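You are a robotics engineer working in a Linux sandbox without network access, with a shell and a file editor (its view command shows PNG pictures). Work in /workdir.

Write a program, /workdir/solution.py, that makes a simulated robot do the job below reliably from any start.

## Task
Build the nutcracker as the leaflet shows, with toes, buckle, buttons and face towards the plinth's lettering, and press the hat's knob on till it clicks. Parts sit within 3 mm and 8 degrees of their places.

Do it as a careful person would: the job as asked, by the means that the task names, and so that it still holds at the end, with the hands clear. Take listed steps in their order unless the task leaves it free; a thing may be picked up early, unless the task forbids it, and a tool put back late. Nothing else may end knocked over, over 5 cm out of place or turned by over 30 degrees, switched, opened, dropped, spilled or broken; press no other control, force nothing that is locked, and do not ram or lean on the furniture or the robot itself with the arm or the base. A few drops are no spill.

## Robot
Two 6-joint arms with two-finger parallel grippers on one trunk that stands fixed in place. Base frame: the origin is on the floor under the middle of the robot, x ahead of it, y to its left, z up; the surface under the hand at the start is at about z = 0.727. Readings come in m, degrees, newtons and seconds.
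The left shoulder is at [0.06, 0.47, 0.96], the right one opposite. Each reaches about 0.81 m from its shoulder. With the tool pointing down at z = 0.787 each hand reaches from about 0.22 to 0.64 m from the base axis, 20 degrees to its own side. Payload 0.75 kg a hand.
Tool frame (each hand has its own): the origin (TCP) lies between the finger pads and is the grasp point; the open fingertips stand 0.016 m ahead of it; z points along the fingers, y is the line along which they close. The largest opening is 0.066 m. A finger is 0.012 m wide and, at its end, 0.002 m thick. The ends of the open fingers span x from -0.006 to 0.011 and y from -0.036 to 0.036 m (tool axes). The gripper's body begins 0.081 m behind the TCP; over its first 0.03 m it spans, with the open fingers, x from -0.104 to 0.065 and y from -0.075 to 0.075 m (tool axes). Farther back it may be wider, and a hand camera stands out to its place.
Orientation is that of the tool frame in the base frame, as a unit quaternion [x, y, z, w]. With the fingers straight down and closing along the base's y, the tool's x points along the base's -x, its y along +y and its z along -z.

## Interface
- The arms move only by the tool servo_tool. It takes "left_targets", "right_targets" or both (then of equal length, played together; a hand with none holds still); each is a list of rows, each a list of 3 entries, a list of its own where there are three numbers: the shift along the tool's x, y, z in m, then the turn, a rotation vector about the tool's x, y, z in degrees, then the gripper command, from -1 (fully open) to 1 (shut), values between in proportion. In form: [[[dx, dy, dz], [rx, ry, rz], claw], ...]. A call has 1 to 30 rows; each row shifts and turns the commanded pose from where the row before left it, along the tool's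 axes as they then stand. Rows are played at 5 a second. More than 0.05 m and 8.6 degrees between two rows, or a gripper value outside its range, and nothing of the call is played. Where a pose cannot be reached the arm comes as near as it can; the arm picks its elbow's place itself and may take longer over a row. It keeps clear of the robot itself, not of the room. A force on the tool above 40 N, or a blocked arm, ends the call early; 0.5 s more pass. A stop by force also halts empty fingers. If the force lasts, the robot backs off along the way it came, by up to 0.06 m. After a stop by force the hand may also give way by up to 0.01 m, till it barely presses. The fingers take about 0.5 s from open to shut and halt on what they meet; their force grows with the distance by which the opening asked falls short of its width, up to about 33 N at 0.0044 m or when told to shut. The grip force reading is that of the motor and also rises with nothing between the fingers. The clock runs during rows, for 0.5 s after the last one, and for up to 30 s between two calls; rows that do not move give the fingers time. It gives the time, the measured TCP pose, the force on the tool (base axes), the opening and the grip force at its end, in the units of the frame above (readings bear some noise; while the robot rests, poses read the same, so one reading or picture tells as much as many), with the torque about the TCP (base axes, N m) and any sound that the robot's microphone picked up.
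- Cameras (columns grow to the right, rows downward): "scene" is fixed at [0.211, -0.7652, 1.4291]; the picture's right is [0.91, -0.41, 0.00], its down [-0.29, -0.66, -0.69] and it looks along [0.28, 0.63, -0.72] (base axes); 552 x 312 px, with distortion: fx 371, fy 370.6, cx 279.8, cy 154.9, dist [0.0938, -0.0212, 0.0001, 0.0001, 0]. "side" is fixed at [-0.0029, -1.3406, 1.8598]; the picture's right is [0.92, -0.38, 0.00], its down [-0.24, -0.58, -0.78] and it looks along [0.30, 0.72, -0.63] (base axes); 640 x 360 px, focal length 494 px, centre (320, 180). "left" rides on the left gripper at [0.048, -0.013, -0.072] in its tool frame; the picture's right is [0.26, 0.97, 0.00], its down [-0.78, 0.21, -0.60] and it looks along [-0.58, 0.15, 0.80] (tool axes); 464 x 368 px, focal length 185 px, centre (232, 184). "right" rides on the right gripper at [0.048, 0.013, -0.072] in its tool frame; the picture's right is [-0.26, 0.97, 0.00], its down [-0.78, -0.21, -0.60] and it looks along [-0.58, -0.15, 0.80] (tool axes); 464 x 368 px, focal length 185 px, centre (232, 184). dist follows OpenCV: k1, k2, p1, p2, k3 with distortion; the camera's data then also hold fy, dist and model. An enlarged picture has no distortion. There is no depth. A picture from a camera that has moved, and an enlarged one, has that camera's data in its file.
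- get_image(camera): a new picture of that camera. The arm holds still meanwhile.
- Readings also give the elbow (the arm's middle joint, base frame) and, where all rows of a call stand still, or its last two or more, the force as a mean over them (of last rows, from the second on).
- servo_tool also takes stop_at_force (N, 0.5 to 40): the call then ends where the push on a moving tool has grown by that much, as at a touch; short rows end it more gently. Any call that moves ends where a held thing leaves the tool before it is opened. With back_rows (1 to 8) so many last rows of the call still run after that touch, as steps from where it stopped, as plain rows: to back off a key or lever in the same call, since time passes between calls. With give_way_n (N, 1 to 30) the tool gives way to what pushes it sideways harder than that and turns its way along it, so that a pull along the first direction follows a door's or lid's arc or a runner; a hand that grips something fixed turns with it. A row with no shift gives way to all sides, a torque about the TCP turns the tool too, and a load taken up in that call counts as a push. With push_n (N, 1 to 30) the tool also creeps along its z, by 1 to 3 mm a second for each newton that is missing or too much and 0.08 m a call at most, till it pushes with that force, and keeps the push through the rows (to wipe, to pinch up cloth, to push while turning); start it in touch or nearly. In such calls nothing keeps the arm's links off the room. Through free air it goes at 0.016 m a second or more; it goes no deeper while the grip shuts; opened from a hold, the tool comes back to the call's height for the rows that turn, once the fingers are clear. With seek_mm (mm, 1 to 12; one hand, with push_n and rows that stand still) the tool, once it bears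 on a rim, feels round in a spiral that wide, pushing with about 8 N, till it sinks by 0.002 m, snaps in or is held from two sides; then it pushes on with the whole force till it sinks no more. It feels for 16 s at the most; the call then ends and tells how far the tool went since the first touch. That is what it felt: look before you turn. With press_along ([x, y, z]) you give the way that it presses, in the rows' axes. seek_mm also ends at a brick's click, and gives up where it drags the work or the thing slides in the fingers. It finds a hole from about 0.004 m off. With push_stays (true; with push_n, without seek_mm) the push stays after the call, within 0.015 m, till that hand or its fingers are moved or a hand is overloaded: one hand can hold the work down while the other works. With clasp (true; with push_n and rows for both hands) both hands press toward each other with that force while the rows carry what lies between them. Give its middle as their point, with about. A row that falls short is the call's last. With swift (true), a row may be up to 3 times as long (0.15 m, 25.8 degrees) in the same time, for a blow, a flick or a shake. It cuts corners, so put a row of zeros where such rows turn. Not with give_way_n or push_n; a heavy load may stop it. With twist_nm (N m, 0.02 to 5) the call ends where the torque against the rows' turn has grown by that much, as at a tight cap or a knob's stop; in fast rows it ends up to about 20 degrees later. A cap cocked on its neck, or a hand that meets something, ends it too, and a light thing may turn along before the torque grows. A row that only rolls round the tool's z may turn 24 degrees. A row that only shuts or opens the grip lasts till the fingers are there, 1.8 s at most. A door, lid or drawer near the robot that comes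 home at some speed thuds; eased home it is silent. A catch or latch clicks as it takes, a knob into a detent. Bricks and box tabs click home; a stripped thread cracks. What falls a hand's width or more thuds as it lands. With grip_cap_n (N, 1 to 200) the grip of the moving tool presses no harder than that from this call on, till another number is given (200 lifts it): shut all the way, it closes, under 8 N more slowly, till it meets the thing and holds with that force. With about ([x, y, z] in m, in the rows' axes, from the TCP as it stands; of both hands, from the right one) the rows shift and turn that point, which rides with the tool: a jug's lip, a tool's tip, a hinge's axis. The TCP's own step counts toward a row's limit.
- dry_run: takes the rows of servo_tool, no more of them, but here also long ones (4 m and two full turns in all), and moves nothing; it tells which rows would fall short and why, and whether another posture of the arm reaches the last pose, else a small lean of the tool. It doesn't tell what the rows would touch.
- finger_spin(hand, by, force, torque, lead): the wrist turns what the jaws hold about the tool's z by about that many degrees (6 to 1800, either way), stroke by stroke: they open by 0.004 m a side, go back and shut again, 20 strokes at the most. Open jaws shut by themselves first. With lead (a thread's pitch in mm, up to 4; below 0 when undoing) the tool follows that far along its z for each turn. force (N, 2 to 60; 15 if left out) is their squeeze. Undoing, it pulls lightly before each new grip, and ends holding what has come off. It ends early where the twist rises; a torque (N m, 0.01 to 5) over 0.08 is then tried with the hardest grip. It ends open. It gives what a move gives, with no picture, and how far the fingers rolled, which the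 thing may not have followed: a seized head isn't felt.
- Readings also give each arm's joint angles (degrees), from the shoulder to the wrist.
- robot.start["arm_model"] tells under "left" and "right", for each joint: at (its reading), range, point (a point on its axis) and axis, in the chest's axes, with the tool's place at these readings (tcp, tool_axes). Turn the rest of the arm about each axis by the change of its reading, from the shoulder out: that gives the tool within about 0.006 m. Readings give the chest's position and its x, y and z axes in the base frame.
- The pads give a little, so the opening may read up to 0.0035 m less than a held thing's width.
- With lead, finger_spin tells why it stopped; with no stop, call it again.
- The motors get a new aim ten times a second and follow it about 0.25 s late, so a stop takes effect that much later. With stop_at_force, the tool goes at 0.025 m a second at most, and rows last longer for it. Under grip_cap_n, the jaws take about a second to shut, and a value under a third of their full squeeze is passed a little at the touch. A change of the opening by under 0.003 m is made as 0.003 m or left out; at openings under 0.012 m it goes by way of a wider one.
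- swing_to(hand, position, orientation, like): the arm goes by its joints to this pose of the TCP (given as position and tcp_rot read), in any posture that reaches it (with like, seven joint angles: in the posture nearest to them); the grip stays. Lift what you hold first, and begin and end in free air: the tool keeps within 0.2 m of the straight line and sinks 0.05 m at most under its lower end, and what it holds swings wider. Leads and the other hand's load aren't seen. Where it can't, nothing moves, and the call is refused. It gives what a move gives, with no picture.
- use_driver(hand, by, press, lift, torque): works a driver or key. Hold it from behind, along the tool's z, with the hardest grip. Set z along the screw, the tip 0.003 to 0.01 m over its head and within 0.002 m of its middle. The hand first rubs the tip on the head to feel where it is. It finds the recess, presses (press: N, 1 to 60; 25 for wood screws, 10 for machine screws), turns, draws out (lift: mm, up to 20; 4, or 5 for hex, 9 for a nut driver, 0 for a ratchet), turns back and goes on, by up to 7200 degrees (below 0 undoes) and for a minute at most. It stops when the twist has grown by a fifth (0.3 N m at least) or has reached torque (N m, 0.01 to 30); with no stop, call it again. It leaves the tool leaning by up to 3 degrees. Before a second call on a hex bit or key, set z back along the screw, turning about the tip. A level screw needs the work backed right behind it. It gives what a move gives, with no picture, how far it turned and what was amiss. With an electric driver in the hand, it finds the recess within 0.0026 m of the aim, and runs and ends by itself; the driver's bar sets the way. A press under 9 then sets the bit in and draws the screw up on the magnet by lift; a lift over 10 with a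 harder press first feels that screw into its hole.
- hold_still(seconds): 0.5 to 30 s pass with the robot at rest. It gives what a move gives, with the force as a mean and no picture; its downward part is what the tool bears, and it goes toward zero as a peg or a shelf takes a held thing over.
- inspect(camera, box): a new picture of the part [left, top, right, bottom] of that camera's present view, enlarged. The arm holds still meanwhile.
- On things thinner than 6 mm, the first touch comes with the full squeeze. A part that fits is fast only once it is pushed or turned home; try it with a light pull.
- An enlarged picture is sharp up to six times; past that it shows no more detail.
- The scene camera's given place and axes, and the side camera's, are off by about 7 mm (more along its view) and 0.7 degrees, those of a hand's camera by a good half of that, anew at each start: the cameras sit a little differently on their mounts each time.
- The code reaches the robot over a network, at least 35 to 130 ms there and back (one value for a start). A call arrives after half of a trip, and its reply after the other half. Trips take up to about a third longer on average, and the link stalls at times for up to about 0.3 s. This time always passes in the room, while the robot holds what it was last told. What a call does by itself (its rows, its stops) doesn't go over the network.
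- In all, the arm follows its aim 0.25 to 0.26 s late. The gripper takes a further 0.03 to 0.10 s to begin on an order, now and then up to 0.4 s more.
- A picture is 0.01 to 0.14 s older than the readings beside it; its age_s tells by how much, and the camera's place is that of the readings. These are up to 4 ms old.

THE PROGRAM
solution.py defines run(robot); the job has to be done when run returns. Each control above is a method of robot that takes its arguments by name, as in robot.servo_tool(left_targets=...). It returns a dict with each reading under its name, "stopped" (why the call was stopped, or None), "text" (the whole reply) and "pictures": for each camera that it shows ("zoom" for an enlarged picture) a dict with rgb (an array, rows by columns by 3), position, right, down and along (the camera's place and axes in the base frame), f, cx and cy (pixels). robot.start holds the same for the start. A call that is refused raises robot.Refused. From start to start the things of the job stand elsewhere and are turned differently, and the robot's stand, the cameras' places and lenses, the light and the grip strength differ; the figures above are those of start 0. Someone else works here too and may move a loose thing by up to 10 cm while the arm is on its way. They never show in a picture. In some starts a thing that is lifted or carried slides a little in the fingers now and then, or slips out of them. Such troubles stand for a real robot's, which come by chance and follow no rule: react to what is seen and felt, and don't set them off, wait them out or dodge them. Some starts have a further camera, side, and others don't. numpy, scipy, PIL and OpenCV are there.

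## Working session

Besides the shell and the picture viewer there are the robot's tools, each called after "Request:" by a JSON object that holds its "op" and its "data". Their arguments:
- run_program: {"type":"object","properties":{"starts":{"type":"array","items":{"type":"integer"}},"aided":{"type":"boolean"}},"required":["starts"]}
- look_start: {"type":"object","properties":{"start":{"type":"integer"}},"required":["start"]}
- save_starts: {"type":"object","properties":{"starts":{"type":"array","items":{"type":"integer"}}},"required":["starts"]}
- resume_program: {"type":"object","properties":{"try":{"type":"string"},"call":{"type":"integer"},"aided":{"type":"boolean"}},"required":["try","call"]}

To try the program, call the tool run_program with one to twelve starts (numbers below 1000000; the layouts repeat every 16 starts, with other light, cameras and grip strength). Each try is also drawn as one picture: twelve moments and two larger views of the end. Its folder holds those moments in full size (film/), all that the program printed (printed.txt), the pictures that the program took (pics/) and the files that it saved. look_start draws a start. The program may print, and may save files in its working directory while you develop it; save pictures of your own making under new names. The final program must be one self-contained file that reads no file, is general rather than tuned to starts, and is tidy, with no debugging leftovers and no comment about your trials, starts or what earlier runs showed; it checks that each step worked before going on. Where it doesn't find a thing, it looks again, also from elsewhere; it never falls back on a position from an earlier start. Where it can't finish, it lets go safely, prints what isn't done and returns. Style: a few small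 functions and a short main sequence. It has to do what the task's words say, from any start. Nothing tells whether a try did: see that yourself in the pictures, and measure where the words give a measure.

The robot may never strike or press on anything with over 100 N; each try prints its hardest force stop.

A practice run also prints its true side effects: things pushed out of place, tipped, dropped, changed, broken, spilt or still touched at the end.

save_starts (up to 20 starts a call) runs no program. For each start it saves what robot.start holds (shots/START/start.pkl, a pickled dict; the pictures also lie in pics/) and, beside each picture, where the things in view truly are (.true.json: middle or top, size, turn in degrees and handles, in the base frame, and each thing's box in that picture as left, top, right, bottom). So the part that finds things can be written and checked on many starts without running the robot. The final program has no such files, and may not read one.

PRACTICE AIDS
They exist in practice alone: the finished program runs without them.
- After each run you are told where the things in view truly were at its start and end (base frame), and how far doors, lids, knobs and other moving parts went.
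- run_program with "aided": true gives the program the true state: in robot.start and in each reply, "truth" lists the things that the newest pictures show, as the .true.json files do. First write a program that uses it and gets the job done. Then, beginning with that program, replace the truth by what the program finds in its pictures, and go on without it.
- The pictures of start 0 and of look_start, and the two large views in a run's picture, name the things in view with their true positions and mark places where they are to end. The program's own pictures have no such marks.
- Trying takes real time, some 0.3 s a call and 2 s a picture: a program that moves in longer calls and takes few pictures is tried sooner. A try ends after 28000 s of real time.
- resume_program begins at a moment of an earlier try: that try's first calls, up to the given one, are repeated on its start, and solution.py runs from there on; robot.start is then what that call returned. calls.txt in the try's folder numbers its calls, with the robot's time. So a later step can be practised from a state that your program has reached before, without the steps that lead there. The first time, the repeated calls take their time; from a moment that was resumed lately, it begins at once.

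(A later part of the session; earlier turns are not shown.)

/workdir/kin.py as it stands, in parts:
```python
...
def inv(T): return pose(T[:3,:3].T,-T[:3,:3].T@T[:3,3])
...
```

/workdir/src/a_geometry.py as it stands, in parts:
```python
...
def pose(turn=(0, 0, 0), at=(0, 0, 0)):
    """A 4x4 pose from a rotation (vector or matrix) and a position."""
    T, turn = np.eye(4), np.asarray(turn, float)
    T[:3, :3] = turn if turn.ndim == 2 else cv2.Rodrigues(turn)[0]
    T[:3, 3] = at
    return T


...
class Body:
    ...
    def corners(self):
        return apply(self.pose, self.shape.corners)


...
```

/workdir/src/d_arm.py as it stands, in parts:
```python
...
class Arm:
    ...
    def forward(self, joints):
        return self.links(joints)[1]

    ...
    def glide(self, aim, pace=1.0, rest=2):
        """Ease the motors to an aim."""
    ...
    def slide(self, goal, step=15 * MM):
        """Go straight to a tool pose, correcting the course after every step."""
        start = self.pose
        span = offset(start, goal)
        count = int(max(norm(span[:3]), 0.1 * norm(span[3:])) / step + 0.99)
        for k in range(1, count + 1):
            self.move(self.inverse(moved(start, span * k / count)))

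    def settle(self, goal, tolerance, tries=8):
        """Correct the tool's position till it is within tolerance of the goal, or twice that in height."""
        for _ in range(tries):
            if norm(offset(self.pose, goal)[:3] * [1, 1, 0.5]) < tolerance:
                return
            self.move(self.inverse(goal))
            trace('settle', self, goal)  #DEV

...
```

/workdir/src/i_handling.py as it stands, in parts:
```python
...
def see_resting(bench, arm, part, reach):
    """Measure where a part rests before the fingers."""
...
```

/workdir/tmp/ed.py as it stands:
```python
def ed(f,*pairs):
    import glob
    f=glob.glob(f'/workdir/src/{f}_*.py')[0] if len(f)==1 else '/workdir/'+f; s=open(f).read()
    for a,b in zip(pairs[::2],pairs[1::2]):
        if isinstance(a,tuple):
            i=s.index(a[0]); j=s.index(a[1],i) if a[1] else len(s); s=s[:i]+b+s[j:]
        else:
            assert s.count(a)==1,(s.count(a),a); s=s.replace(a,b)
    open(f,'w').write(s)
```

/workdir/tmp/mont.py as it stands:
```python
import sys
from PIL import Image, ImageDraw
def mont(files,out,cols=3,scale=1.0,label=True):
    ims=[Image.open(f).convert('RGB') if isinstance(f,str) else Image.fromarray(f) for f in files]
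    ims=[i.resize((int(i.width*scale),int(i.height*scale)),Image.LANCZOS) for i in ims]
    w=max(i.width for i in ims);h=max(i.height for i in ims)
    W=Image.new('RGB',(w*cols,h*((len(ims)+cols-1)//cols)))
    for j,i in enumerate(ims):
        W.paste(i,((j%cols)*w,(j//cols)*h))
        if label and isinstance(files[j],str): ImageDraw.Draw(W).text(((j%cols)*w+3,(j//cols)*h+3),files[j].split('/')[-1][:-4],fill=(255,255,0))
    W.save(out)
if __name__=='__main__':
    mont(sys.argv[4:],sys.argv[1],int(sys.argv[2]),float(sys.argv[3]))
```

```bash
cd /workdir && sed -n 80,200p src/a_geometry.py; cat src/c_vision.py
```

```text
    return list(itertools.product(xs, ys, zs))


class Shape:
    """A union of convex, painted solids (given in mm), with points along their edges."""

    def __init__(self, spacing, *solids):
        self.solids, self.corners, edges = [], [], []
        for paint, points in solids:
            hull = ConvexHull(np.array(points) * MM)
            box = np.r_[np.c_[np.eye(3), -hull.max_bound], np.c_[-np.eye(3), hull.min_bound]]
            self.solids.append((PAINT[paint], np.unique(np.r_[hull.equations, box].round(7), axis=0)))
            self.corners.append(hull.points)
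            edges += self.edge_points(hull, spacing * MM)
        self.points, self.tangents, self.left, self.right = np.reshape(edges, (-1, 4, 3)).transpose(1, 0, 2)
        self.sharp = (self.left * self.right).sum(1) < np.cos(25 * DEG)
        self.corners = np.vstack(self.corners)
        self.half = np.ptp(self.corners, axis=0) / 2
        self.middle = self.corners.min(0) + self.half
        self.radius = norm(self.corners - self.middle, axis=1).max()
        self.end_for_end = pose(X * np.pi, 2 * self.middle[2] * Z)
        spaced = np.unique(self.points // (12 * MM), axis=0, return_index=True)[1]
        self.balls = np.c_[self.points[spaced], np.full(len(spaced), 2 * MM)]

    @staticmethod
    def edge_points(hull, spacing):
        for face, (corners, neighbours) in enumerate(zip(hull.simplices, hull.neighbors)):
            for k, other in enumerate(neighbours):
                left, right = hull.equations[[face, other], :3]
                if other > face and left @ right < 0.99999:
                    a, b = hull.points[np.delete(corners, k)]
                    count = int(norm(b - a) / spacing + 0.8)
                    for i in range(count):
                        yield a + (b - a) * (i + 0.5) / count, unit(b - a), left, right


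class Body:
    """A shape at a pose; a camera is a body without a shape."""

    def __init__(self, shape, T, name=''):
        self.shape, self.pose, self.name = shape, T, name
        self.rivals = []  # other poses that explained the last views nearly as well

    @property
    def middle(self):
        return apply(self.pose, self.shape.middle)

    @property
    def corners(self):
        return apply(self.pose, self.shape.corners)


def cast(bodies, origin, rays):
    """For each ray: 1 / depth, paint and index of the body that it meets first."""
    near, paint, which = np.zeros(len(rays)), np.zeros(len(rays), int), np.full(len(rays), -1)
    directions = unit(rays)
    for index, body in enumerate(bodies):
        to = body.middle - origin
        reach = to @ to - body.shape.radius ** 2
        chosen = np.flatnonzero(directions @ to > (np.sqrt(reach) if reach > 0 else -np.inf))
        if not len(chosen):
            continue
        start = np.r_[(origin - body.pose[:3, 3]) @ body.pose[:3, :3], 1]
        local = (rays[chosen] @ body.pose[:3, :3]).T.astype(np.float32)
        for colour, planes in body.shape.solids:
            height = planes @ start + 1e-12
            if height.max() > 0:
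                scaled = (planes[:, :3] / -height[:, None]).astype(np.float32)
                enter, leave = (scaled[height > 0] @ local).min(0), (scaled[height < 0] @ local).max(0)
                hit = (enter > leave) & (enter > near[chosen])
                near[chosen[hit]], paint[chosen[hit]], which[chosen[hit]] = enter[hit], colour, index
    return near, paint, which


def clearance(balls, bodies, enough=30 * MM):
    """How far each set of balls (..., ball, [x, y, z, radius]) stays from the bodies, up to enough."""
    flat = balls.reshape(-1, 4).astype(np.float32)
    gaps = np.full(len(flat), enough)
    for body in bodies:
        to_local = inv(body.pose @ pose(at=body.shape.middle)).astype(np.float32)
        local = to_local[:3, :3] @ flat[:, :3].T + to_local[:3, 3:]
        near = np.flatnonzero((np.abs(local) - body.shape.half[:, None]).max(0) < flat[:, 3] + gaps)
        points = np.vstack([local[:, near] + body.shape.middle[:, None], np.ones(len(near))]).astype(np.float32)
        for _, planes in body.shape.solids if len(near) else []:
            gaps[near] = np.minimum(gaps[near], (planes.astype(np.float32) @ points).max(0) - flat[near, 3])
    return gaps.reshape(balls.shape[:-1]).min(-1)


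def room(points, bodies):
    """How far points are from the bodies, up to 0.1 m."""
    return clearance(np.insert(points, 3, 0, -1)[..., None, :], bodies, 0.1)


# ---------------------------------------------------------------- measuring poses in pictures

BY_JOINTS = spread(0.3, 0.06)  # how well a calibrated arm tells where its camera is
TONES = np.array([[0.3, 0.5, 0.2], [1.0, -1.0, 0.0], [0.4, 0.4, -0.8]], np.float32)


def tones(rgb):
    """Lightness, redness and yellowness on a log scale, on which shade changes little but the first."""
    return np.log(np.asarray(rgb, np.float32) + 40) @ TONES.T


PAINT_TONES = tones(list(PAINTS.values()))
TRUST = np.array([dict(none=0, pale=0.4, wood=0.6, gold=0.6, green=0.6).get(paint, 0.9) for paint in PAINTS])  # glare bleaches some


def sample(image, pixels):
    pixels = np.clip(pixels, -9, 9999).astype(np.float32)
    return cv2.remap(image, pixels, None, cv2.INTER_LINEAR, None, cv2.BORDER_REPLICATE).astype(np.float32)


def join(first, second, axis):
    """Two pictures as one, the brighter dimmed to match the other along their seam."""
    gain = np.median((first.take(-1, axis) + 1.0) / (second.take(0, axis) + 1.0))
    return np.uint8(np.concatenate([first / max(gain, 1), second * min(gain, 1.0)], axis))


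def camera_pose(picture):
    axes = np.c_[picture['right'], picture['down'], picture['along']]
    return pose(Rotation.from_matrix(axes).as_matrix(), picture['position'])


class View:
    """A picture, with the camera (eye) that took it."""

    def __init__(self, picture, eye):
        self.rgb, self.eye, self.f = picture['rgb'], eye, picture['f']
        self.centre = np.array([picture['cx'], picture['cy']]) - 0.5
        self.size = np.array(self.rgb.shape[1::-1])
        self.smooth = cv2.GaussianBlur(np.asarray(self.rgb, np.uint8), (0, 0), 0.7)

    def through(self, eye):
        """This view with another eye."""
        view = copy.copy(self)
        view.eye = eye
        return view

    def around(self, point, radius):
        """The piece of this view within a radius of a point."""
        pixel, depth = self.project(point)
        low, high = (np.clip(pixel + side * radius * self.f / depth, 0, self.size).astype(int) for side in SIDES)
        cx, cy = self.centre + 0.5 - low
        return View(dict(rgb=self.rgb[low[1]:high[1], low[0]:high[0]], f=self.f, cx=cx, cy=cy), self.eye)

    @functools.lru_cache(8)
    def blurred(self, pixels):
        return tones(cv2.GaussianBlur(self.smooth, (0, 0), pixels / 2))

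    def project(self, points):
        local = (points - self.eye.pose[:3, 3]) @ self.eye.pose[:3, :3]
        depth = np.maximum(local[..., 2:], 1e-4)
        return self.f * local[..., :2] / depth + self.centre, depth[..., 0]

    def rays(self, pixels):
        return np.c_[(pixels - self.centre) / self.f, np.ones(len(pixels))] @ self.eye.pose[:3, :3].T

    def cast(self, bodies, pixels):
        return cast(bodies + getattr(self.eye, 'blockers', []), self.eye.pose[:3, 3], self.rays(pixels))

    def shows(self, points, margin=4):
        pixels = self.project(points)[0]
        return ((pixels > margin) & (pixels < self.size - margin)).all(-1)


class Outline:
    """The edges of a body that a view should show, and the steps in colour found across each of them."""

    def __init__(self, view, body, scene, spacing=0.0):
        self.view, self.body, shape = view, body, body.shape
        sight = apply(inv(body.pose), view.eye.pose[:3, 3]) - shape.points
        left, right = (shape.left * sight).sum(1) > 0, (shape.right * sight).sum(1) > 0
        pixels, depth = view.project(apply(body.pose, shape.points))
        inside = ((pixels > 3) & (pixels < view.size - 4)).all(1)
        index = np.flatnonzero(inside & ((left != right) | (shape.sharp & left)))
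        self.scale = view.f / depth[index].mean() if len(index) else 0
        index = index[np.unique((pixels[index] // max(2, spacing * self.scale)) @ [1, 1000], return_index=True)[1]]
        pixels, depth = pixels[index], depth[index]
        along = unit(view.project(apply(body.pose, shape.points[index] + 1e-4 * shape.tangents[index]))[0] - pixels)
        across = along[:, ::-1] * [1, -1]
        sides = view.cast(scene, np.vstack([pixels - 0.4 * across, pixels + 0.4 * across]))
        near, paint, _ = (side.reshape(2, -1) for side in sides)
        seen = near.min(0) * (depth * (1 - 1 / view.f) - 0.1 * MM) < 1
        self.index, self.along, self.across, self.paint = index[seen], along[seen], across[seen], paint[:, seen]
        self.points = shape.points[self.index]
        self.plainness = np.clip(norm(PAINT_TONES[self.paint[1]] - PAINT_TONES[self.paint[0]], axis=1) / 0.3, 0.15, 1)

    def search(self, reach):
        """Rate every place within reach (pixels) across each edge point as the place of that edge."""
        self.start = self.view.project(apply(self.body.pose, self.points))[0]
        steps = np.arange(-reach - 2, reach + 3)
        line = self.start[:, None] + steps[:, None] * self.across[:, None]
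        colours = sum(sample(self.view.smooth, line + k * self.along[:, None]) for k in (-1.2, 0, 1.2)) / 3
        strength = norm(colours[:, 2:] - colours[:, :-2], axis=2)
        before, here, after = strength[:, :-2], strength[:, 1:-1], strength[:, 2:]
        self.places = steps[2:-2] + np.clip(0.5 * (after - before) / (np.abs(2 * here - before - after) + 1e-6), -1, 1)
        tone = tones(colours)
        self.merit = ((here >= before) & (here > after)) * self.rate(tone[:, 4:] - tone[:, :-4])

    def rate(self, change):
        """How well steps in tone across the edge points suit the paints on their two sides, from 0 to 1."""
        wanted = PAINT_TONES[self.paint[1]] - PAINT_TONES[self.paint[0]]
        wanted[:, 0] *= np.where((np.abs(wanted[:, 0]) > 0.6) | (self.paint == PAINT['black']).any(0), 0.6, 0.1)
        agreement = (change @ wanted[..., None])[..., 0] / (norm(wanted, axis=1)[:, None] ** 2 + 0.01)
        trust = np.minimum(norm(wanted, axis=1) / 0.2, TRUST[self.paint].min(0))[:, None]
        contrast = change ** 2 @ np.ones(3, np.float32)
        return contrast / (contrast + 0.08 ** 2) * (1 - trust + trust * np.clip(3 * agreement, 0, 1))

    def score(self, world, blur):
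        """How well the edges suit the picture, blurred by that length, at each of many placings (point, placing)."""
        step, pixels = max(1, round(blur * self.scale)), self.view.project(world)[0]
        sides = [sample(self.view.blurred(step), pixels + k * step * self.across[:, None]) for k in (-1, 1)]
        return self.rate(0.4 * (sides[1] - sides[0])).sum(0)

    def match(self, width):
        """For each point at the present poses: how many pixels off its best edge lies, and how good that is."""
        pixels = self.view.project(apply(self.body.pose, self.points))[0]
        misses = self.places - ((pixels - self.start) * self.across).sum(1)[:, None]
        rating = self.merit * np.exp(-0.5 * (misses / width) ** 2)
        best = np.arange(len(pixels)), rating.argmax(1)
        return misses[best], rating[best]

    def slopes(self):
        """How the points move across their edges with a step of the body, and with one of the eye."""
        T, eye, world = self.body.pose, self.view.eye.pose, apply(self.body.pose, self.points)
        pixels, depth = self.view.project(world)
        shift = np.c_[self.view.f * self.across, -((pixels - self.view.centre) * self.across).sum(1)] / depth[:, None]
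        shift = shift @ eye[:3, :3].T
        turn = np.cross(world - T[:3, 3], shift)
        rounded = np.abs(turn @ T[:3, 2]) < 0.17 * norm(self.points[:, :2], axis=1) * norm(shift, axis=1)
        turn -= np.outer(turn @ T[:3, 2] * rounded, T[:3, 2])
        return np.c_[shift, turn], -np.c_[shift, np.cross(world - eye[:3, 3], shift)]

    def information(self):
        """The weight matrix that these edges promise for the body's pose."""
        slopes = self.slopes()[0]
        return (slopes.T * 5 * self.plainness) @ slopes


def solve(outlines, priors, widths):
    """Move the bodies and eyes in priors ({body: (pose, weight matrix)}) till the outlines fit; gives the covariance."""
    slot = {body: slice(6 * i, 6 * i + 6) for i, body in enumerate(priors)}
    for width in widths:
        H, g = np.zeros((6 * len(slot),) * 2), np.zeros(6 * len(slot))
        for body, (T, weight) in priors.items():
            H[slot[body], slot[body]], g[slot[body]] = weight, weight @ offset(body.pose, T)
        for outline in outlines:
            pixels = max(0.8, width * outline.scale)
            miss, weight = outline.match(pixels)
            J = np.zeros((len(miss), len(g)))
            for body, slopes in zip((outline.body, outline.view.eye), outline.slopes()):
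                if body in slot:
                    J[:, slot[body]] = slopes
            weighted = J.T * weight / pixels ** 2
            H, g = H + weighted @ J, g + weighted @ miss
        step = np.linalg.solve(H, g)
        for body in priors:
            body.pose = moved(body.pose, step[slot[body]])
    return inv(H)


def outlines_of(views, bodies, scene, reach):
    outlines = [Outline(view, body, scene) for view in views for body in bodies]
    outlines = [outline for outline in outlines if len(outline.points) > 3]
    for outline in outlines:
        outline.search(int(np.clip(2 * reach * outline.scale, 3, 60)))
    return outlines


def grid(reach, step, axes=(X, Y, Z)):
    """Shifts along the axes, one step apart, out to reach."""
    line = np.arange(-round(reach / step), round(reach / step) + 1) * step
    shifts = np.array(list(itertools.product(line, repeat=len(axes)))) @ np.array(axes)
    return shifts[norm(shifts, axis=1) < 1.05 * reach]


def sweep(views, bodies, scene, shifts, blur):
    """Of the given shifts of the bodies, the one that suits the views best, and its score."""
    total, count = np.zeros(len(shifts)), 10
    for outline in (Outline(view, body, scene, 2 * blur) for view in views for body in bodies):
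        if len(outline.points):
            total += outline.score(apply(outline.body.pose, outline.points)[:, None] + shifts, blur)
            count += len(outline.points)
    return shifts[(total - norm(shifts, axis=1)).argmax()], total.max() / count


def fit(views, bodies, scene, priors, reach):
    """Fit the bodies' edges to the views, from poses that are off by up to about reach."""
    while True:
        outlines = outlines_of(views, bodies, scene, reach)
        covariance = solve(outlines, priors, reach * np.geomspace(1, 0.25, 6))
        if reach < 0.6 * MM:
            return outlines, covariance
        reach /= 3


def support(outlines, body):
    """The share of a body's edges that the pictures bear out."""
    its = [outline for outline in outlines if outline.body is body]
    return sum(each.match(1.0)[1] @ each.plainness for each in its) / (sum(each.plainness.sum() for each in its) + 8)


def likeness(views, body, scene):
    """How well the colours within a body's outline suit its paints, from 0 to 1."""
    ratings = [0]
    for view in views:
        corners = np.clip(view.project(body.corners)[0], 0, view.size - 1)
        pixels = np.dstack(np.meshgrid(*np.linspace(corners.min(0), corners.max(0), 24).T)).reshape(-1, 2)
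        _, paint, which = view.cast(scene, pixels)
        wanted = PAINT_TONES[paint]
        leeway = [0.65, 0.09, 0.09] + np.outer(norm(wanted[:, 1:], axis=1), [0, 0.3, 0.3])
        colours = sample(view.smooth, pixels[None])[0]
        alike, glare = np.exp(-0.5 * norm((tones(colours) - wanted) / leeway, axis=1) ** 2), colours[:, 0] > 245
        ratings += list(np.maximum(alike, 0.5 * glare)[which == scene.index(body)])
    return np.mean(ratings)


def search(views, body, scene, poses, shifts, blur, weight, eyes=()):
    """Fit a body, and the given eyes for the while, from the best of some poses swept over the shifts; rates the fit."""
    swept, fitted, eyes = [], [], {eye: (eye.pose, BY_JOINTS) for eye in eyes}
    for body.pose in poses:
        shift, score = sweep(views, [body], scene, shifts, blur)
        swept.append((score, pose(at=shift) @ body.pose))
    for _, body.pose in sorted(swept, key=lambda found: -found[0])[:4]:
        outlines, _ = fit(views, [body], scene, {body: (body.pose, weight), **eyes}, 2 * blur)
        edges = sum(outline.plainness.sum() for outline in outlines)
        fitted.append((support(outlines, body) * likeness(views, body, scene) ** 0.5, edges, body.pose))
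        for eye in eyes:
            eye.pose = eyes[eye][0]
    par = max(rating for rating, *_ in fitted) / 2
    merit, best, body.pose = max((((rating - par) * edges, rating, T) for rating, edges, T in fitted), key=lambda found: found[0])
    body.rivals = [T for rating, edges, T in fitted
                   if (rating - par) * edges > 0.88 * merit and norm(offset(body.pose, T)[3:]) > 12 * DEG]
    trace('search', body, fitted)  #DEV
    return best
```

```bash
cd /workdir && cat > tmp/e.py <<'E'
import sys; sys.path.insert(0,'tmp')
from ed import ed
ed('d', """        self.aim = np.delete(robot.start['arm_model'][side]['at'], 2) * DEG
""", """        self.aim, self.limits = (np.delete(robot.start['arm_model'][side][key], 2, 0).T * DEG for key in ('at', 'range'))
""",
"""        poses = self.forward(np.vstack([self.aim, aims]))
        claw""", """        aims = np.clip(aims, self.limits[0] + 0.1 * DEG, self.limits[1] - 0.1 * DEG)
        poses = self.forward(np.vstack([self.aim, aims]))
        claw""",
"self.aim = np.array(aims[-1])","self.aim = aims[-1]",
"""        self.glide(joints - self.offsets + self.sag + self.way * self.drag, pace, 1)
        miss, before = learning * np.clip(joints - self.joints, -DEG, DEG), self.drag
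""","""        lead = self.sag + self.way * self.drag - self.offsets
        self.glide(joints + lead, pace, 1)
        miss, before = learning * np.clip(self.aim - lead - self.joints, -DEG, DEG), self.drag
""")
ed('i', """    arm.slide(part.pose @ grasp @ pose(at=-0.8 * BACK * Z))
    arm.slide(part.pose @ grasp, 10 * MM)
    see_resting(bench, arm, part, 4 * MM)
    arm.settle(part.pose @ grasp, MM)
    arm.taken_at = arm.pose, part.corners[:, 2].min()
    clasp(arm, part)
""", """    tool = part.pose @ grasp
    arm.slide(tool @ pose(at=-0.8 * BACK * Z))
    arm.slide(tool, 10 * MM)
    see_resting(bench, arm, part, 4 * MM)
    arm.settle(pose(tool[:3, :3], (part.pose @ grasp)[:3, 3]), MM)
    clasp(arm, part, grasp)
""",
"""def clasp(arm, part):
    arm.held, arm.in_hand = part, inv(arm.pose) @ part.pose
""","""def clasp(arm, part, grasp):
    \"\"\"Shut the fingers on a part, which centres it between them.\"\"\"
    arm.held, arm.in_hand, arm.taken_at = part, inv(arm.pose) @ part.pose, (arm.pose, part.corners[:, 2].min())
    arm.in_hand[1, 3] -= (arm.in_hand @ grasp)[1, 3]
""")
E
./py tmp/e.py; grep -n "def cal" -A14 simworld.py; cat dev.py | head -60
```

```text
23:def cal(st):
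24-    b,shots=pickle.load(open(f'/workdir/tmp/cal{st}.pkl','rb'))
25-    b.fixtures[0]=STAND
26-    for p in b.loose: p.shape=SHAPES[p.name]
27-    return b,shots,pickle.load(open('/workdir/truth.pkl','rb'))[st]
28-import json
29-def pic(f):
30-    d=json.load(open(f[:-4]+'.json')); d['rgb']=cv2.imread(f)[...,::-1].copy(); return d
31-def stitch(s):
32-    u,v=np.meshgrid(np.arange(928.),np.arange(736.)); out=np.zeros((736,928,3),np.uint8)
33-    for t in s.views:
34-        px=(np.dstack([u,v])-[463.5,367.5])*t.f/(2*s.whole.f)+t.centre; ok=((px>-0.6)&(px<t.size-0.4)).all(2)
35-        out[ok]=cv2.remap(t.rgb,px.astype(np.float32),None,cv2.INTER_CUBIC,None,cv2.BORDER_REPLICATE)[ok]
36-    out=join(*[join(h[:,:464],h[:,464:],1) for h in (out[:368],out[368:])],0)
37-    V=View(dict(rgb=out,f=2*s.whole.f,cx=464,cy=368),s); s.frame=s.arm.lens.through(s); s.views=s.whole=None; return V
import pickle,sys,glob,time,os
os.environ['OPENBLAS_NUM_THREADS']='1'
sys.path.insert(0,'/workdir/tmp')
from mont import mont
import kin
for f in sorted(glob.glob('/workdir/src/[a-y]_*.py')): exec(compile(open(f).read(),f,'exec'))
def draw(view,outlines=None,scale=1,bodies=None,scene=None):
    im=cv2.resize(view.rgb,None,fx=scale,fy=scale,interpolation=cv2.INTER_CUBIC)
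    if outlines is None: outlines=outlines_of([view],bodies,scene or bodies,0.0005)
    for o in outlines:
        if o.view is view:
            px=view.project(apply(o.body.pose,o.points))[0]; w=o.match(1.0)[1]
            for p,k in zip(px,w):
                cv2.circle(im,tuple((((p+.5)*scale-.5)*16).astype(int).tolist()),10,(0,255,0) if k>0.3 else (255,0,255),-1,cv2.LINE_AA,4)
    return im
def tpose(t):
    return pose(Z*t['yaw']*DEG,[*t['centre'][:2],t['foot_top_z'][0]])
from scipy.spatial import cKDTree
def psolve(outlines,priors,widths,makers,params,psig=3.0,free=None):
    """makers: {body: fn(params)->Shape}"""
    names=[k for k in params if free is None or k in free]
    cache={}
    def dshape(fn):
        if fn not in cache:
            class Spy(dict):
                used=set()
                def __getitem__(s,k): s.used.add(k); return dict.__getitem__(s,k)
            sp=Spy(params); sp.used=set(); S=fn(sp); d={}
            for k in names:
                if k in sp.used:
                    S2=fn({**params,k:params[k]+0.003}); dist,j=cKDTree(np.c_[S2.points,1e-3*(S2.left+S2.right)]).query(np.c_[S.points,1e-3*(S.left+S.right)])
                    d[k]=(S2.points[j]-S.points)/0.003*(dist<2e-5)[:,None]
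            cache[fn]=d
        return cache[fn]
    slot={b:np.arange(6*i,6*i+6) for i,b in enumerate(priors)}; n0=6*len(slot); N=n0+len(names); tot=np.zeros(len(names))
    for width in widths:
        H=np.zeros((N,N));g=np.zeros(N)
        for b,(T,W) in priors.items(): H[np.ix_(slot[b],slot[b])]=W; g[slot[b]]=W@offset(b.pose,T)
        H[n0:,n0:]=np.eye(len(names))/psig**2; g[n0:]=-tot/psig**2
        for o in outlines:
            px=max(0.8,width*o.scale); miss,w=o.match(px); sl=o.slopes(); slope=sl[0][:,:3]; J=[];I=[]
            for b,sg in zip((o.body,o.view.eye),sl):
                if b in slot: J.append(sg); I+=list(slot[b])
            if o.body in makers:
                for k,d in dshape(makers[o.body]).items(): J.append(((slope@o.body.pose[:3,:3])*d[o.index]).sum(1)[:,None]); I.append(n0+names.index(k))
            if not J: continue
            J=np.hstack(J); A=J.T*w/px**2; H[np.ix_(I,I)]+=A@J; g[I]+=A@miss
        st=np.linalg.solve(H,g); tot+=st[n0:]
        for b in priors: b.pose=moved(b.pose,st[slot[b]])
        for o in outlines:
            if o.body in makers:
                for k,d in dshape(makers[o.body]).items(): o.points=o.points+d[o.index]*st[n0+names.index(k)]
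    for k,t in zip(names,tot): params[k]+=t
    S={fn:fn(params) for fn in set(makers.values())}
    for b,fn in makers.items(): b.shape=S[fn]
    return dict(zip(names,np.sqrt(np.diag(inv(H))[n0:])))
HOOK={}
def trace(what,*a):
    if what in HOOK: return HOOK[what](*a)
    print(what,*[round(float(x),3) if isinstance(x,(float,np.floating)) else x for x in a],flush=True)
```

```bash
cd /workdir && cat >> dev.py <<'E'
Arm.limits=np.array([[-175,-104,2,-175,-105,-175],[175,70,178,175,126,175]])*DEG
E
(./py tmp/dry.py 0 1 18 19 4 5 22 23 > tmp/d1.txt 2>&1 & ./py tmp/dry.py 24 25 26 27 28 29 30 31 > tmp/d2.txt 2>&1; wait); cat tmp/d1.txt tmp/d2.txt
```

```text
0 L0: knob:R100s(13.4)> | t1349 n693 low6 cpu54
1 L1: knob:LENDs(16.8)> | t1416 n703 low-2 cpu52
18 L2: boot:L80f(4.9)> chest:R30(5.6)> drum:L20(4.4)> | t1432 n750 low3 cpu62
19 L3: boot:L100fs(10.0)> boot:L50s(4.8)> | t1406 n721 low-1 cpu54
4 L4: drum:L40f(3.9)> | t1323 n671 low-2 cpu46
5 L5: boot:L40f(3.8)> leg:L60s(5.7)> skirt:LP60(9.2)> head:R110f(7.1)> head:R50(3.3)> drum:L70s(8.0) | t1570 n825 low-0 cpu83
22 L6: boot:L110fs(10.6)> | t1296 n686 low6 cpu54
23 L7: boot:L30f(4.2)> drum:L20(3.6)> | t1386 n719 low2 cpu49
24 L8: arm:R30(4.5)> knob:L100fs(15.4)> | t1360 n712 low-3 cpu60
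25 L9: chest:R20(3.4)> knob:R90fs(11.6)> | t1405 n726 low1 cpu58
26 L10: knob:R90fs(12.0)> drum:L20(3.4)> | t1374 n719 low2 cpu54
27 L11: boot:L30f(3.5)> | t1320 n679 low-0 cpu48
28 L12: head:R30(3.4)> | t1336 n679 low0 cpu53
29 L13: skirt:RP50s(10.1)> | t1395 n712 low-2 cpu50
30 L14: head:L110s(14.7)> | t1277 n672 low0 cpu62
31 L15: boot:L80fs(6.6)> leg:L90fs(6.7)> skirt:LP60(8.8)> chest:R20(3.9)> | t1524 n793 low-5 cpu71
```

Request:
{"op": "run_program", "data": {"starts": [144,145,146,148,151,154,155,156], "aided": true}}

```text
start 144: the program ran to its end; ended at 1720 s after 1094 calls; force stops 0; side effects: none; picture: runs/032_start144/film.png
truly, at the start (base frame, m): green plinth middle [0.448, -0.062, 0.799], turned -98.0 degrees; black boot middle [0.615, 0.224, 0.758], turned 9.0 degrees; white leg middle [0.469, 0.086, 0.757], turned -98.0 degrees; black boot middle [0.515, 0.076, 0.758], turned -3.0 degrees; white leg middle [0.333, 0.151, 0.757], turned -113.0 degrees; belted coat skirt middle [0.622, 0.148, 0.754], turned -21.0 degrees; red chest middle [0.542, -0.226, 0.77], turned -164.0 degrees; red arm middle [0.252, -0.418, 0.764], turned -154.0 degrees; red arm middle [0.582, -0.322, 0.764], turned 20.0 degrees; painted head middle [0.396, -0.197, 0.763], turned 39.0 degrees; tall black hat middle [0.308, -0.144, 0.761], turned 136.0 degrees; blue drum middle [0.554, 0.251, 0.755], turned -44.0 degrees; gold hat knob middle [0.355, -0.054, 0.745], turned -75.0 degrees; grey project board middle [0.448, -0.062, 0.731], turned -98.0 degrees
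truly, at the end (base frame, m): green plinth middle [0.452, -0.063, 0.799], turned -97.0 degrees; black boot middle [0.453, -0.077, 0.788], turned -98.0 degrees; white leg middle [0.464, -0.05, 0.829], turned -172.0 degrees; black boot middle [0.457, -0.05, 0.788], turned -93.0 degrees; white leg middle [0.46, -0.079, 0.829], turned -110.0 degrees; belted coat skirt middle [0.462, -0.065, 0.866], turned -98.0 degrees; red chest middle [0.463, -0.064, 0.906], turned -98.0 degrees; red arm middle [0.457, -0.103, 0.904], turned 19.0 degrees; red arm middle [0.468, -0.026, 0.904], turned 112.0 degrees; painted head middle [0.46, -0.064, 0.953], turned -98.0 degrees; tall black hat middle [0.463, -0.064, 0.994], turned 48.0 degrees; blue drum middle [0.421, -0.115, 0.777], turned -21.0 degrees; gold hat knob middle [0.463, -0.064, 1.022], turned -119.0 degrees

start 145: the program ran to its end; ended at 1891 s after 1131 calls; force stops 0; side effects: none; picture: runs/032_start145/film.png
truly, at the start (base frame, m): green plinth middle [0.377, 0.173, 0.803], turned -173.0 degrees; black boot middle [0.285, 0.336, 0.761], turned -72.0 degrees; white leg middle [0.404, 0.291, 0.76], turned -84.0 degrees; black boot middle [0.556, 0.219, 0.761], turned -38.0 degrees; white leg middle [0.261, 0.254, 0.76], turned -129.0 degrees; belted coat skirt middle [0.516, 0.292, 0.758], turned -60.0 degrees; red chest middle [0.562, -0.027, 0.774], turned 83.0 degrees; red arm middle [0.502, -0.191, 0.767], turned -121.0 degrees; red arm middle [0.427, -0.246, 0.767], turned -158.0 degrees; painted head middle [0.419, -0.066, 0.766], turned 93.0 degrees; tall black hat middle [0.312, 0.028, 0.765], turned -48.0 degrees; blue drum middle [0.442, 0.501, 0.746], turned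 103.0 degrees; gold hat knob middle [0.542, 0.118, 0.748], turned 167.0 degrees; grey project board middle [0.418, 0.142, 0.734], turned -84.0 degrees; nutcracker leaflet middle [0.74, -0.046, 0.861], turned -88.0 degrees
truly, at the end (base frame, m): green plinth middle [0.379, 0.17, 0.803], turned -173.0 degrees; black boot middle [0.365, 0.166, 0.791], turned -170.0 degrees; white leg middle [0.394, 0.162, 0.832], turned 63.0 degrees; black boot middle [0.393, 0.17, 0.791], turned -172.0 degrees; white leg middle [0.366, 0.158, 0.832], turned 79.0 degrees; belted coat skirt middle [0.38, 0.16, 0.869], turned -173.0 degrees; red chest middle [0.38, 0.16, 0.909], turned -173.0 degrees; red arm middle [0.419, 0.165, 0.908], turned -14.0 degrees; red arm middle [0.341, 0.155, 0.908], turned -50.0 degrees; painted head middle [0.38, 0.163, 0.957], turned -174.0 degrees; tall black hat middle [0.38, 0.16, 0.997], turned -42.0 degrees; blue drum middle [0.321, 0.188, 0.78], turned -90.0 degrees; gold hat knob middle [0.38, 0.16, 1.026], turned 106.0 degrees

start 146: the program ran to its end; ended at 1994 s after 1228 calls; force stops 0; side effects: none; picture: runs/032_start146/film.png
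truly, at the start (base frame, m): green plinth middle [0.492, 0.085, 0.803], turned -1.0 degrees; black boot middle [0.425, 0.37, 0.762], turned -121.0 degrees; white leg middle [0.485, 0.276, 0.761], turned -97.0 degrees; black boot middle [0.284, 0.11, 0.74], turned -100.0 degrees; white leg middle [0.358, 0.208, 0.761], turned -107.0 degrees; belted coat skirt middle [0.634, 0.454, 0.754], turned 21.0 degrees; red chest middle [0.572, -0.097, 0.774], turned 108.0 degrees; red arm middle [0.29, -0.224, 0.768], turned 25.0 degrees; red arm middle [0.522, -0.254, 0.768], turned 115.0 degrees; painted head middle [0.471, -0.084, 0.767], turned 15.0 degrees; tall black hat middle [0.302, -0.017, 0.765], turned 160.0 degrees; blue drum middle [0.563, 0.47, 0.747], turned 161.0 degrees; gold hat knob middle [0.359, -0.068, 0.749], turned 174.0 degrees; grey project board middle [0.467, 0.127, 0.735], turned -97.0 degrees
truly, at the end (base frame, m): green plinth middle [0.495, 0.085, 0.803], turned 0.0 degrees; black boot middle [0.509, 0.087, 0.792], turned 1.0 degrees; white leg middle [0.509, 0.095, 0.833], turned -139.0 degrees; black boot middle [0.481, 0.087, 0.792], turned 0.0 degrees; white leg middle [0.48, 0.095, 0.833], turned -17.0 degrees; belted coat skirt middle [0.495, 0.095, 0.87], turned 0.0 degrees; red chest middle [0.494, 0.095, 0.91], turned 2.0 degrees; red arm middle [0.533, 0.096, 0.909], turned -13.0 degrees; red arm middle [0.456, 0.094, 0.909], turned -145.0 degrees; painted head middle [0.495, 0.092, 0.958], turned 2.0 degrees; tall black hat middle [0.494, 0.095, 0.998], turned -133.0 degrees; blue drum middle [0.55, 0.06, 0.781], turned 33.0 degrees; gold hat knob middle [0.494, 0.095, 1.026], turned -110.0 degrees

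start 148: the program ran to its end; ended at 1877 s after 1120 calls; force stops 0; side effects: none; picture: runs/032_start148/film.png
truly, at the start (base frame, m): green plinth middle [0.393, 0.0, 0.8], turned 3.0 degrees; black boot middle [0.277, 0.145, 0.759], turned 130.0 degrees; white leg middle [0.377, 0.155, 0.758], turned 170.0 degrees; black boot middle [0.232, 0.254, 0.759], turned -166.0 degrees; white leg middle [0.561, -0.053, 0.758], turned 159.0 degrees; belted coat skirt middle [0.427, 0.218, 0.755], turned -82.0 degrees; red chest middle [0.573, -0.175, 0.771], turned -87.0 degrees; red arm middle [0.44, -0.362, 0.765], turned 8.0 degrees; red arm middle [0.614, -0.329, 0.765], turned -135.0 degrees; painted head middle [0.456, -0.181, 0.764], turned 88.0 degrees; tall black hat middle [0.529, 0.035, 0.762], turned 30.0 degrees; blue drum middle [0.306, 0.292, 0.756], turned -133.0 degrees; gold hat knob middle [0.399, -0.21, 0.749], turned -82.0 degrees; grey project board middle [0.413, 0.014, 0.732], turned -82.0 degrees
truly, at the end (base frame, m): green plinth middle [0.395, -0.001, 0.8], turned 4.0 degrees; black boot middle [0.38, 0.001, 0.789], turned 4.0 degrees; white leg middle [0.38, 0.008, 0.83], turned -112.0 degrees; black boot middle [0.409, 0.002, 0.789], turned 3.0 degrees; white leg middle [0.408, 0.01, 0.83], turned 132.0 degrees; belted coat skirt middle [0.394, 0.009, 0.867], turned 4.0 degrees; red chest middle [0.394, 0.009, 0.907], turned 4.0 degrees; red arm middle [0.355, 0.006, 0.905], turned -168.0 degrees; red arm middle [0.433, 0.011, 0.905], turned -135.0 degrees; painted head middle [0.395, 0.005, 0.954], turned 4.0 degrees; tall black hat middle [0.394, 0.008, 0.995], turned 56.0 degrees; blue drum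 middle [0.451, -0.022, 0.778], turned 2.0 degrees

start 151: the program ran to its end; ended at 1905 s after 1189 calls; force stops 0; side effects: none; picture: runs/032_start151/film.png
truly, at the start (base frame, m): green plinth middle [0.417, 0.037, 0.812], turned 14.0 degrees; black boot middle [0.391, 0.28, 0.771], turned -77.0 degrees; white leg middle [0.475, 0.172, 0.77], turned -103.0 degrees; black boot middle [0.642, 0.253, 0.771], turned -119.0 degrees; white leg middle [0.563, 0.157, 0.77], turned -30.0 degrees; belted coat skirt middle [0.553, 0.219, 0.767], turned -173.0 degrees; red chest middle [0.508, -0.15, 0.783], turned -37.0 degrees; red arm middle [0.319, -0.349, 0.777], turned 117.0 degrees; red arm middle [0.516, -0.35, 0.777], turned 32.0 degrees; painted head middle [0.379, 0.182, 0.776], turned 177.0 degrees; tall black hat middle [0.268, -0.157, 0.774], turned 25.0 degrees; blue drum middle [0.577, 0.357, 0.756], turned -31.0 degrees; gold hat knob middle [0.311, -0.08, 0.758], turned 135.0 degrees; grey project board middle [0.44, 0.026, 0.744], turned -103.0 degrees
truly, at the end (base frame, m): green plinth middle [0.418, 0.036, 0.812], turned 14.0 degrees; black boot middle [0.404, 0.035, 0.8], turned 14.0 degrees; white leg middle [0.402, 0.042, 0.841], turned -99.0 degrees; black boot middle [0.431, 0.042, 0.8], turned 13.0 degrees; white leg middle [0.429, 0.049, 0.841], turned 13.0 degrees; belted coat skirt middle [0.416, 0.046, 0.879], turned 13.0 degrees; red chest middle [0.416, 0.046, 0.919], turned 13.0 degrees; red arm middle [0.378, 0.037, 0.917], turned -137.0 degrees; red arm middle [0.454, 0.055, 0.917], turned 125.0 degrees; painted head middle [0.417, 0.043, 0.966], turned 14.0 degrees; tall black hat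 middle [0.416, 0.046, 1.007], turned -50.0 degrees; blue drum middle [0.478, 0.024, 0.79], turned -67.0 degrees; gold hat knob middle [0.416, 0.046, 1.035], turned -80.0 degrees

start 154: the program ran to its end; ended at 1786 s after 1093 calls; force stops 0; side effects: none; picture: runs/032_start154/film.png
truly, at the start (base frame, m): green plinth middle [0.511, -0.048, 0.796], turned -38.0 degrees; black boot middle [0.353, -0.055, 0.754], turned -8.0 degrees; white leg middle [0.485, 0.097, 0.753], turned 111.0 degrees; black boot middle [0.299, 0.238, 0.754], turned -120.0 degrees; white leg middle [0.344, -0.141, 0.753], turned 113.0 degrees; belted coat skirt middle [0.564, 0.139, 0.751], turned -58.0 degrees; red chest middle [0.592, -0.218, 0.767], turned -82.0 degrees; red arm middle [0.572, -0.395, 0.76], turned 72.0 degrees; red arm middle [0.461, -0.331, 0.764], turned -82.0 degrees; painted head middle [0.47, -0.237, 0.759], turned 111.0 degrees; tall black hat middle [0.383, -0.282, 0.758], turned 45.0 degrees; blue drum middle [0.412, 0.215, 0.751], turned -73.0 degrees; gold hat knob middle [0.543, -0.19, 0.741], turned 77.0 degrees; grey project board middle [0.478, -0.041, 0.727], turned -82.0 degrees
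truly, at the end (base frame, m): green plinth middle [0.512, -0.048, 0.796], turned -38.0 degrees; black boot middle [0.503, -0.037, 0.784], turned -37.0 degrees; white leg middle [0.507, -0.031, 0.825], turned 145.0 degrees; black boot middle [0.525, -0.054, 0.784], turned -38.0 degrees; white leg middle [0.53, -0.048, 0.825], turned 154.0 degrees; belted coat skirt middle [0.518, -0.04, 0.863], turned -37.0 degrees; red chest middle [0.518, -0.039, 0.903], turned -37.0 degrees; red arm middle [0.549, -0.063, 0.901], turned 54.0 degrees; red arm middle [0.487, -0.016, 0.901], turned -130.0 degrees; painted head middle [0.516, -0.042, 0.95], turned -36.0 degrees; tall black hat middle [0.518, -0.039, 0.991], turned 99.0 degrees; blue drum middle [0.541, -0.101, 0.773], turned 139.0 degrees; gold hat knob middle [0.518, -0.039, 1.019], turned -115.0 degrees

start 155: the program ran to its end; ended at 1954 s after 1178 calls; force stops 0; side effects: none; picture: runs/032_start155/film.png
truly, at the start (base frame, m): green plinth middle [0.428, 0.029, 0.798], turned -64.0 degrees; black boot middle [0.565, 0.058, 0.757], turned 171.0 degrees; white leg middle [0.453, 0.173, 0.756], turned -153.0 degrees; black boot middle [0.333, 0.171, 0.757], turned 143.0 degrees; white leg middle [0.552, 0.148, 0.756], turned 80.0 degrees; belted coat skirt middle [0.586, 0.292, 0.753], turned 108.0 degrees; red chest middle [0.596, -0.079, 0.769], turned -6.0 degrees; red arm middle [0.385, -0.327, 0.763], turned 11.0 degrees; red arm middle [0.529, -0.341, 0.763], turned 9.0 degrees; painted head middle [0.572, -0.191, 0.762], turned -4.0 degrees; tall black hat middle [0.435, -0.162, 0.76], turned -123.0 degrees; blue drum middle [0.423, 0.322, 0.754], turned -100.0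 degrees; gold hat knob middle [0.316, -0.033, 0.744], turned 6.0 degrees; grey project board middle [0.445, 0.035, 0.73], turned -88.0 degrees
truly, at the end (base frame, m): green plinth middle [0.43, 0.028, 0.798], turned -64.0 degrees; black boot middle [0.426, 0.042, 0.787], turned -64.0 degrees; white leg middle [0.433, 0.045, 0.828], turned -128.0 degrees; black boot middle [0.438, 0.016, 0.787], turned -64.0 degrees; white leg middle [0.445, 0.019, 0.828], turned 44.0 degrees; belted coat skirt middle [0.439, 0.032, 0.865], turned -64.0 degrees; red chest middle [0.439, 0.032, 0.905], turned -64.0 degrees; red arm middle [0.422, 0.067, 0.903], turned 116.0 degrees; red arm middle [0.456, -0.003, 0.903], turned 104.0 degrees; painted head middle [0.436, 0.031, 0.952], turned -64.0 degrees; tall black hat middle [0.439, 0.033, 0.993], turned -46.0 degrees; blue drum middle [0.431, -0.033, 0.776], turned -34.0 degrees; gold hat knob middle [0.439, 0.033, 1.021], turned -174.0 degrees

start 156: the program ran to its end; ended at 1647 s after 997 calls; force stops 0; side effects: none; picture: runs/032_start156/film.png
truly, at the start (base frame, m): green plinth middle [0.476, 0.001, 0.805], turned -100.0 degrees; black boot middle [0.393, 0.318, 0.763], turned 60.0 degrees; white leg middle [0.501, 0.149, 0.762], turned -100.0 degrees; black boot middle [0.598, 0.167, 0.763], turned -4.0 degrees; white leg middle [0.406, 0.241, 0.762], turned 158.0 degrees; belted coat skirt middle [0.358, 0.137, 0.76], turned 65.0 degrees; red chest middle [0.549, -0.211, 0.776], turned 174.0 degrees; red arm middle [0.547, -0.38, 0.769], turned 140.0 degrees; red arm middle [0.349, -0.344, 0.769], turned -86.0 degrees; painted head middle [0.595, -0.113, 0.768], turned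 81.0 degrees; tall black hat middle [0.307, -0.099, 0.767], turned -91.0 degrees; blue drum middle [0.521, 0.324, 0.76], turned 156.0 degrees; gold hat knob middle [0.445, -0.193, 0.75], turned 151.0 degrees; grey project board middle [0.476, 0.001, 0.736], turned -100.0 degrees; nutcracker leaflet middle [0.778, -0.184, 0.863], turned -90.0 degrees
truly, at the end (base frame, m): green plinth middle [0.477, 0.001, 0.805], turned -99.0 degrees; black boot middle [0.477, -0.014, 0.793], turned -98.0 degrees; white leg middle [0.489, 0.013, 0.834], turned -79.0 degrees; black boot middle [0.482, 0.014, 0.793], turned -97.0 degrees; white leg middle [0.485, -0.015, 0.834], turned 29.0 degrees; belted coat skirt middle [0.487, 0.0, 0.872], turned -99.0 degrees; red chest middle [0.487, 0.0, 0.912], turned -98.0 degrees; red arm middle [0.482, -0.038, 0.91], turned -129.0 degrees; red arm middle [0.492, 0.038, 0.91], turned 7.0 degrees; painted head middle [0.484, 0.0, 0.959], turned -97.0 degrees; tall black hat middle [0.487, 0.0, 1.0], turned -169.0 degrees; blue drum middle [0.443, -0.05, 0.782], turned -153.0 degrees; gold hat knob middle [0.487, 0.0, 1.028], turned -180.0 degrees
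```

```bash
cd /workdir; for d in runs/032*; do echo $d $(grep -h "VERDICT\|Trouble\|Stopped\|SOUND\|== end" $d/log.txt); done; df -h /workdir | tail -1
```

```text
runs/032_start144 SOUND 'snap' VERDICT OK bo1/+4 bo1/-1 le1 le1 sk1/-1 ch2/-1 ar2 ar2 he2/-1 ha1 kn1 dr1 == end call 1091 pics 293 cpu 174 wall 1796 mem 398
runs/032_start145 SOUND 'snap' VERDICT OK bo1/+1 bo1/+3 le1 le1 sk1/+0 ch2/+0 ar2 ar2 he1/-1 ha2 kn1 dr0 == end call 1128 pics 269 cpu 132 wall 1827 mem 470
runs/032_start146 SOUND 'snap' Trouble: the drum is not where it was seen. VERDICT OK bo1/+0 bo1/+1 le1 le1 sk1/+0 ch1/+2 ar1 ar2 he1/+2 ha1 kn1 dr1 == end call 1225 pics 313 cpu 173 wall 1920 mem 384
runs/032_start148 Trouble: the boot is no longer in its place. SOUND 'snap' VERDICT OK bo1/+0 bo1/-1 le1 le1 sk1/+0 ch1/+0 ar2 ar2 he2/+0 ha1 kn1 dr1 == end call 1117 pics 301 cpu 126 wall 1696 mem 374
runs/032_start151 Trouble: the leg is no longer in its place. Trouble: the knob is not where it was seen. SOUND 'snap' VERDICT OK bo1/+0 bo1/-1 le1 le0 sk1/-1 ch1/-1 ar2 ar2 he2/+0 ha1 kn1 dr2 == end call 1186 pics 339 cpu 134 wall 1749 mem 392
runs/032_start154 SOUND 'snap' VERDICT OK bo1/+1 bo1/+0 le1 le1 sk1/+1 ch2/+1 ar2 ar2 he2/+2 ha2 kn2 dr1 == end call 1090 pics 266 cpu 114 wall 1739 mem 469
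runs/032_start155 SOUND 'snap' VERDICT OK bo1/+0 bo1/+0 le1 le1 sk1/+0 ch1/+0 ar2 ar2 he2/+0 ha1 kn1 dr1 == end call 1175 pics 279 cpu 131 wall 1918 mem 375
runs/032_start156 SOUND 'snap' VERDICT OK bo1/+2 bo1/+1 le1 le1 sk1/+0 ch1/+1 ar2 ar2 he1/+2 ha1 kn1 dr1 == end call 994 pics 258 cpu 109 wall 1605 mem 368
/dev/vda        252G   12G   71G  14% /
```

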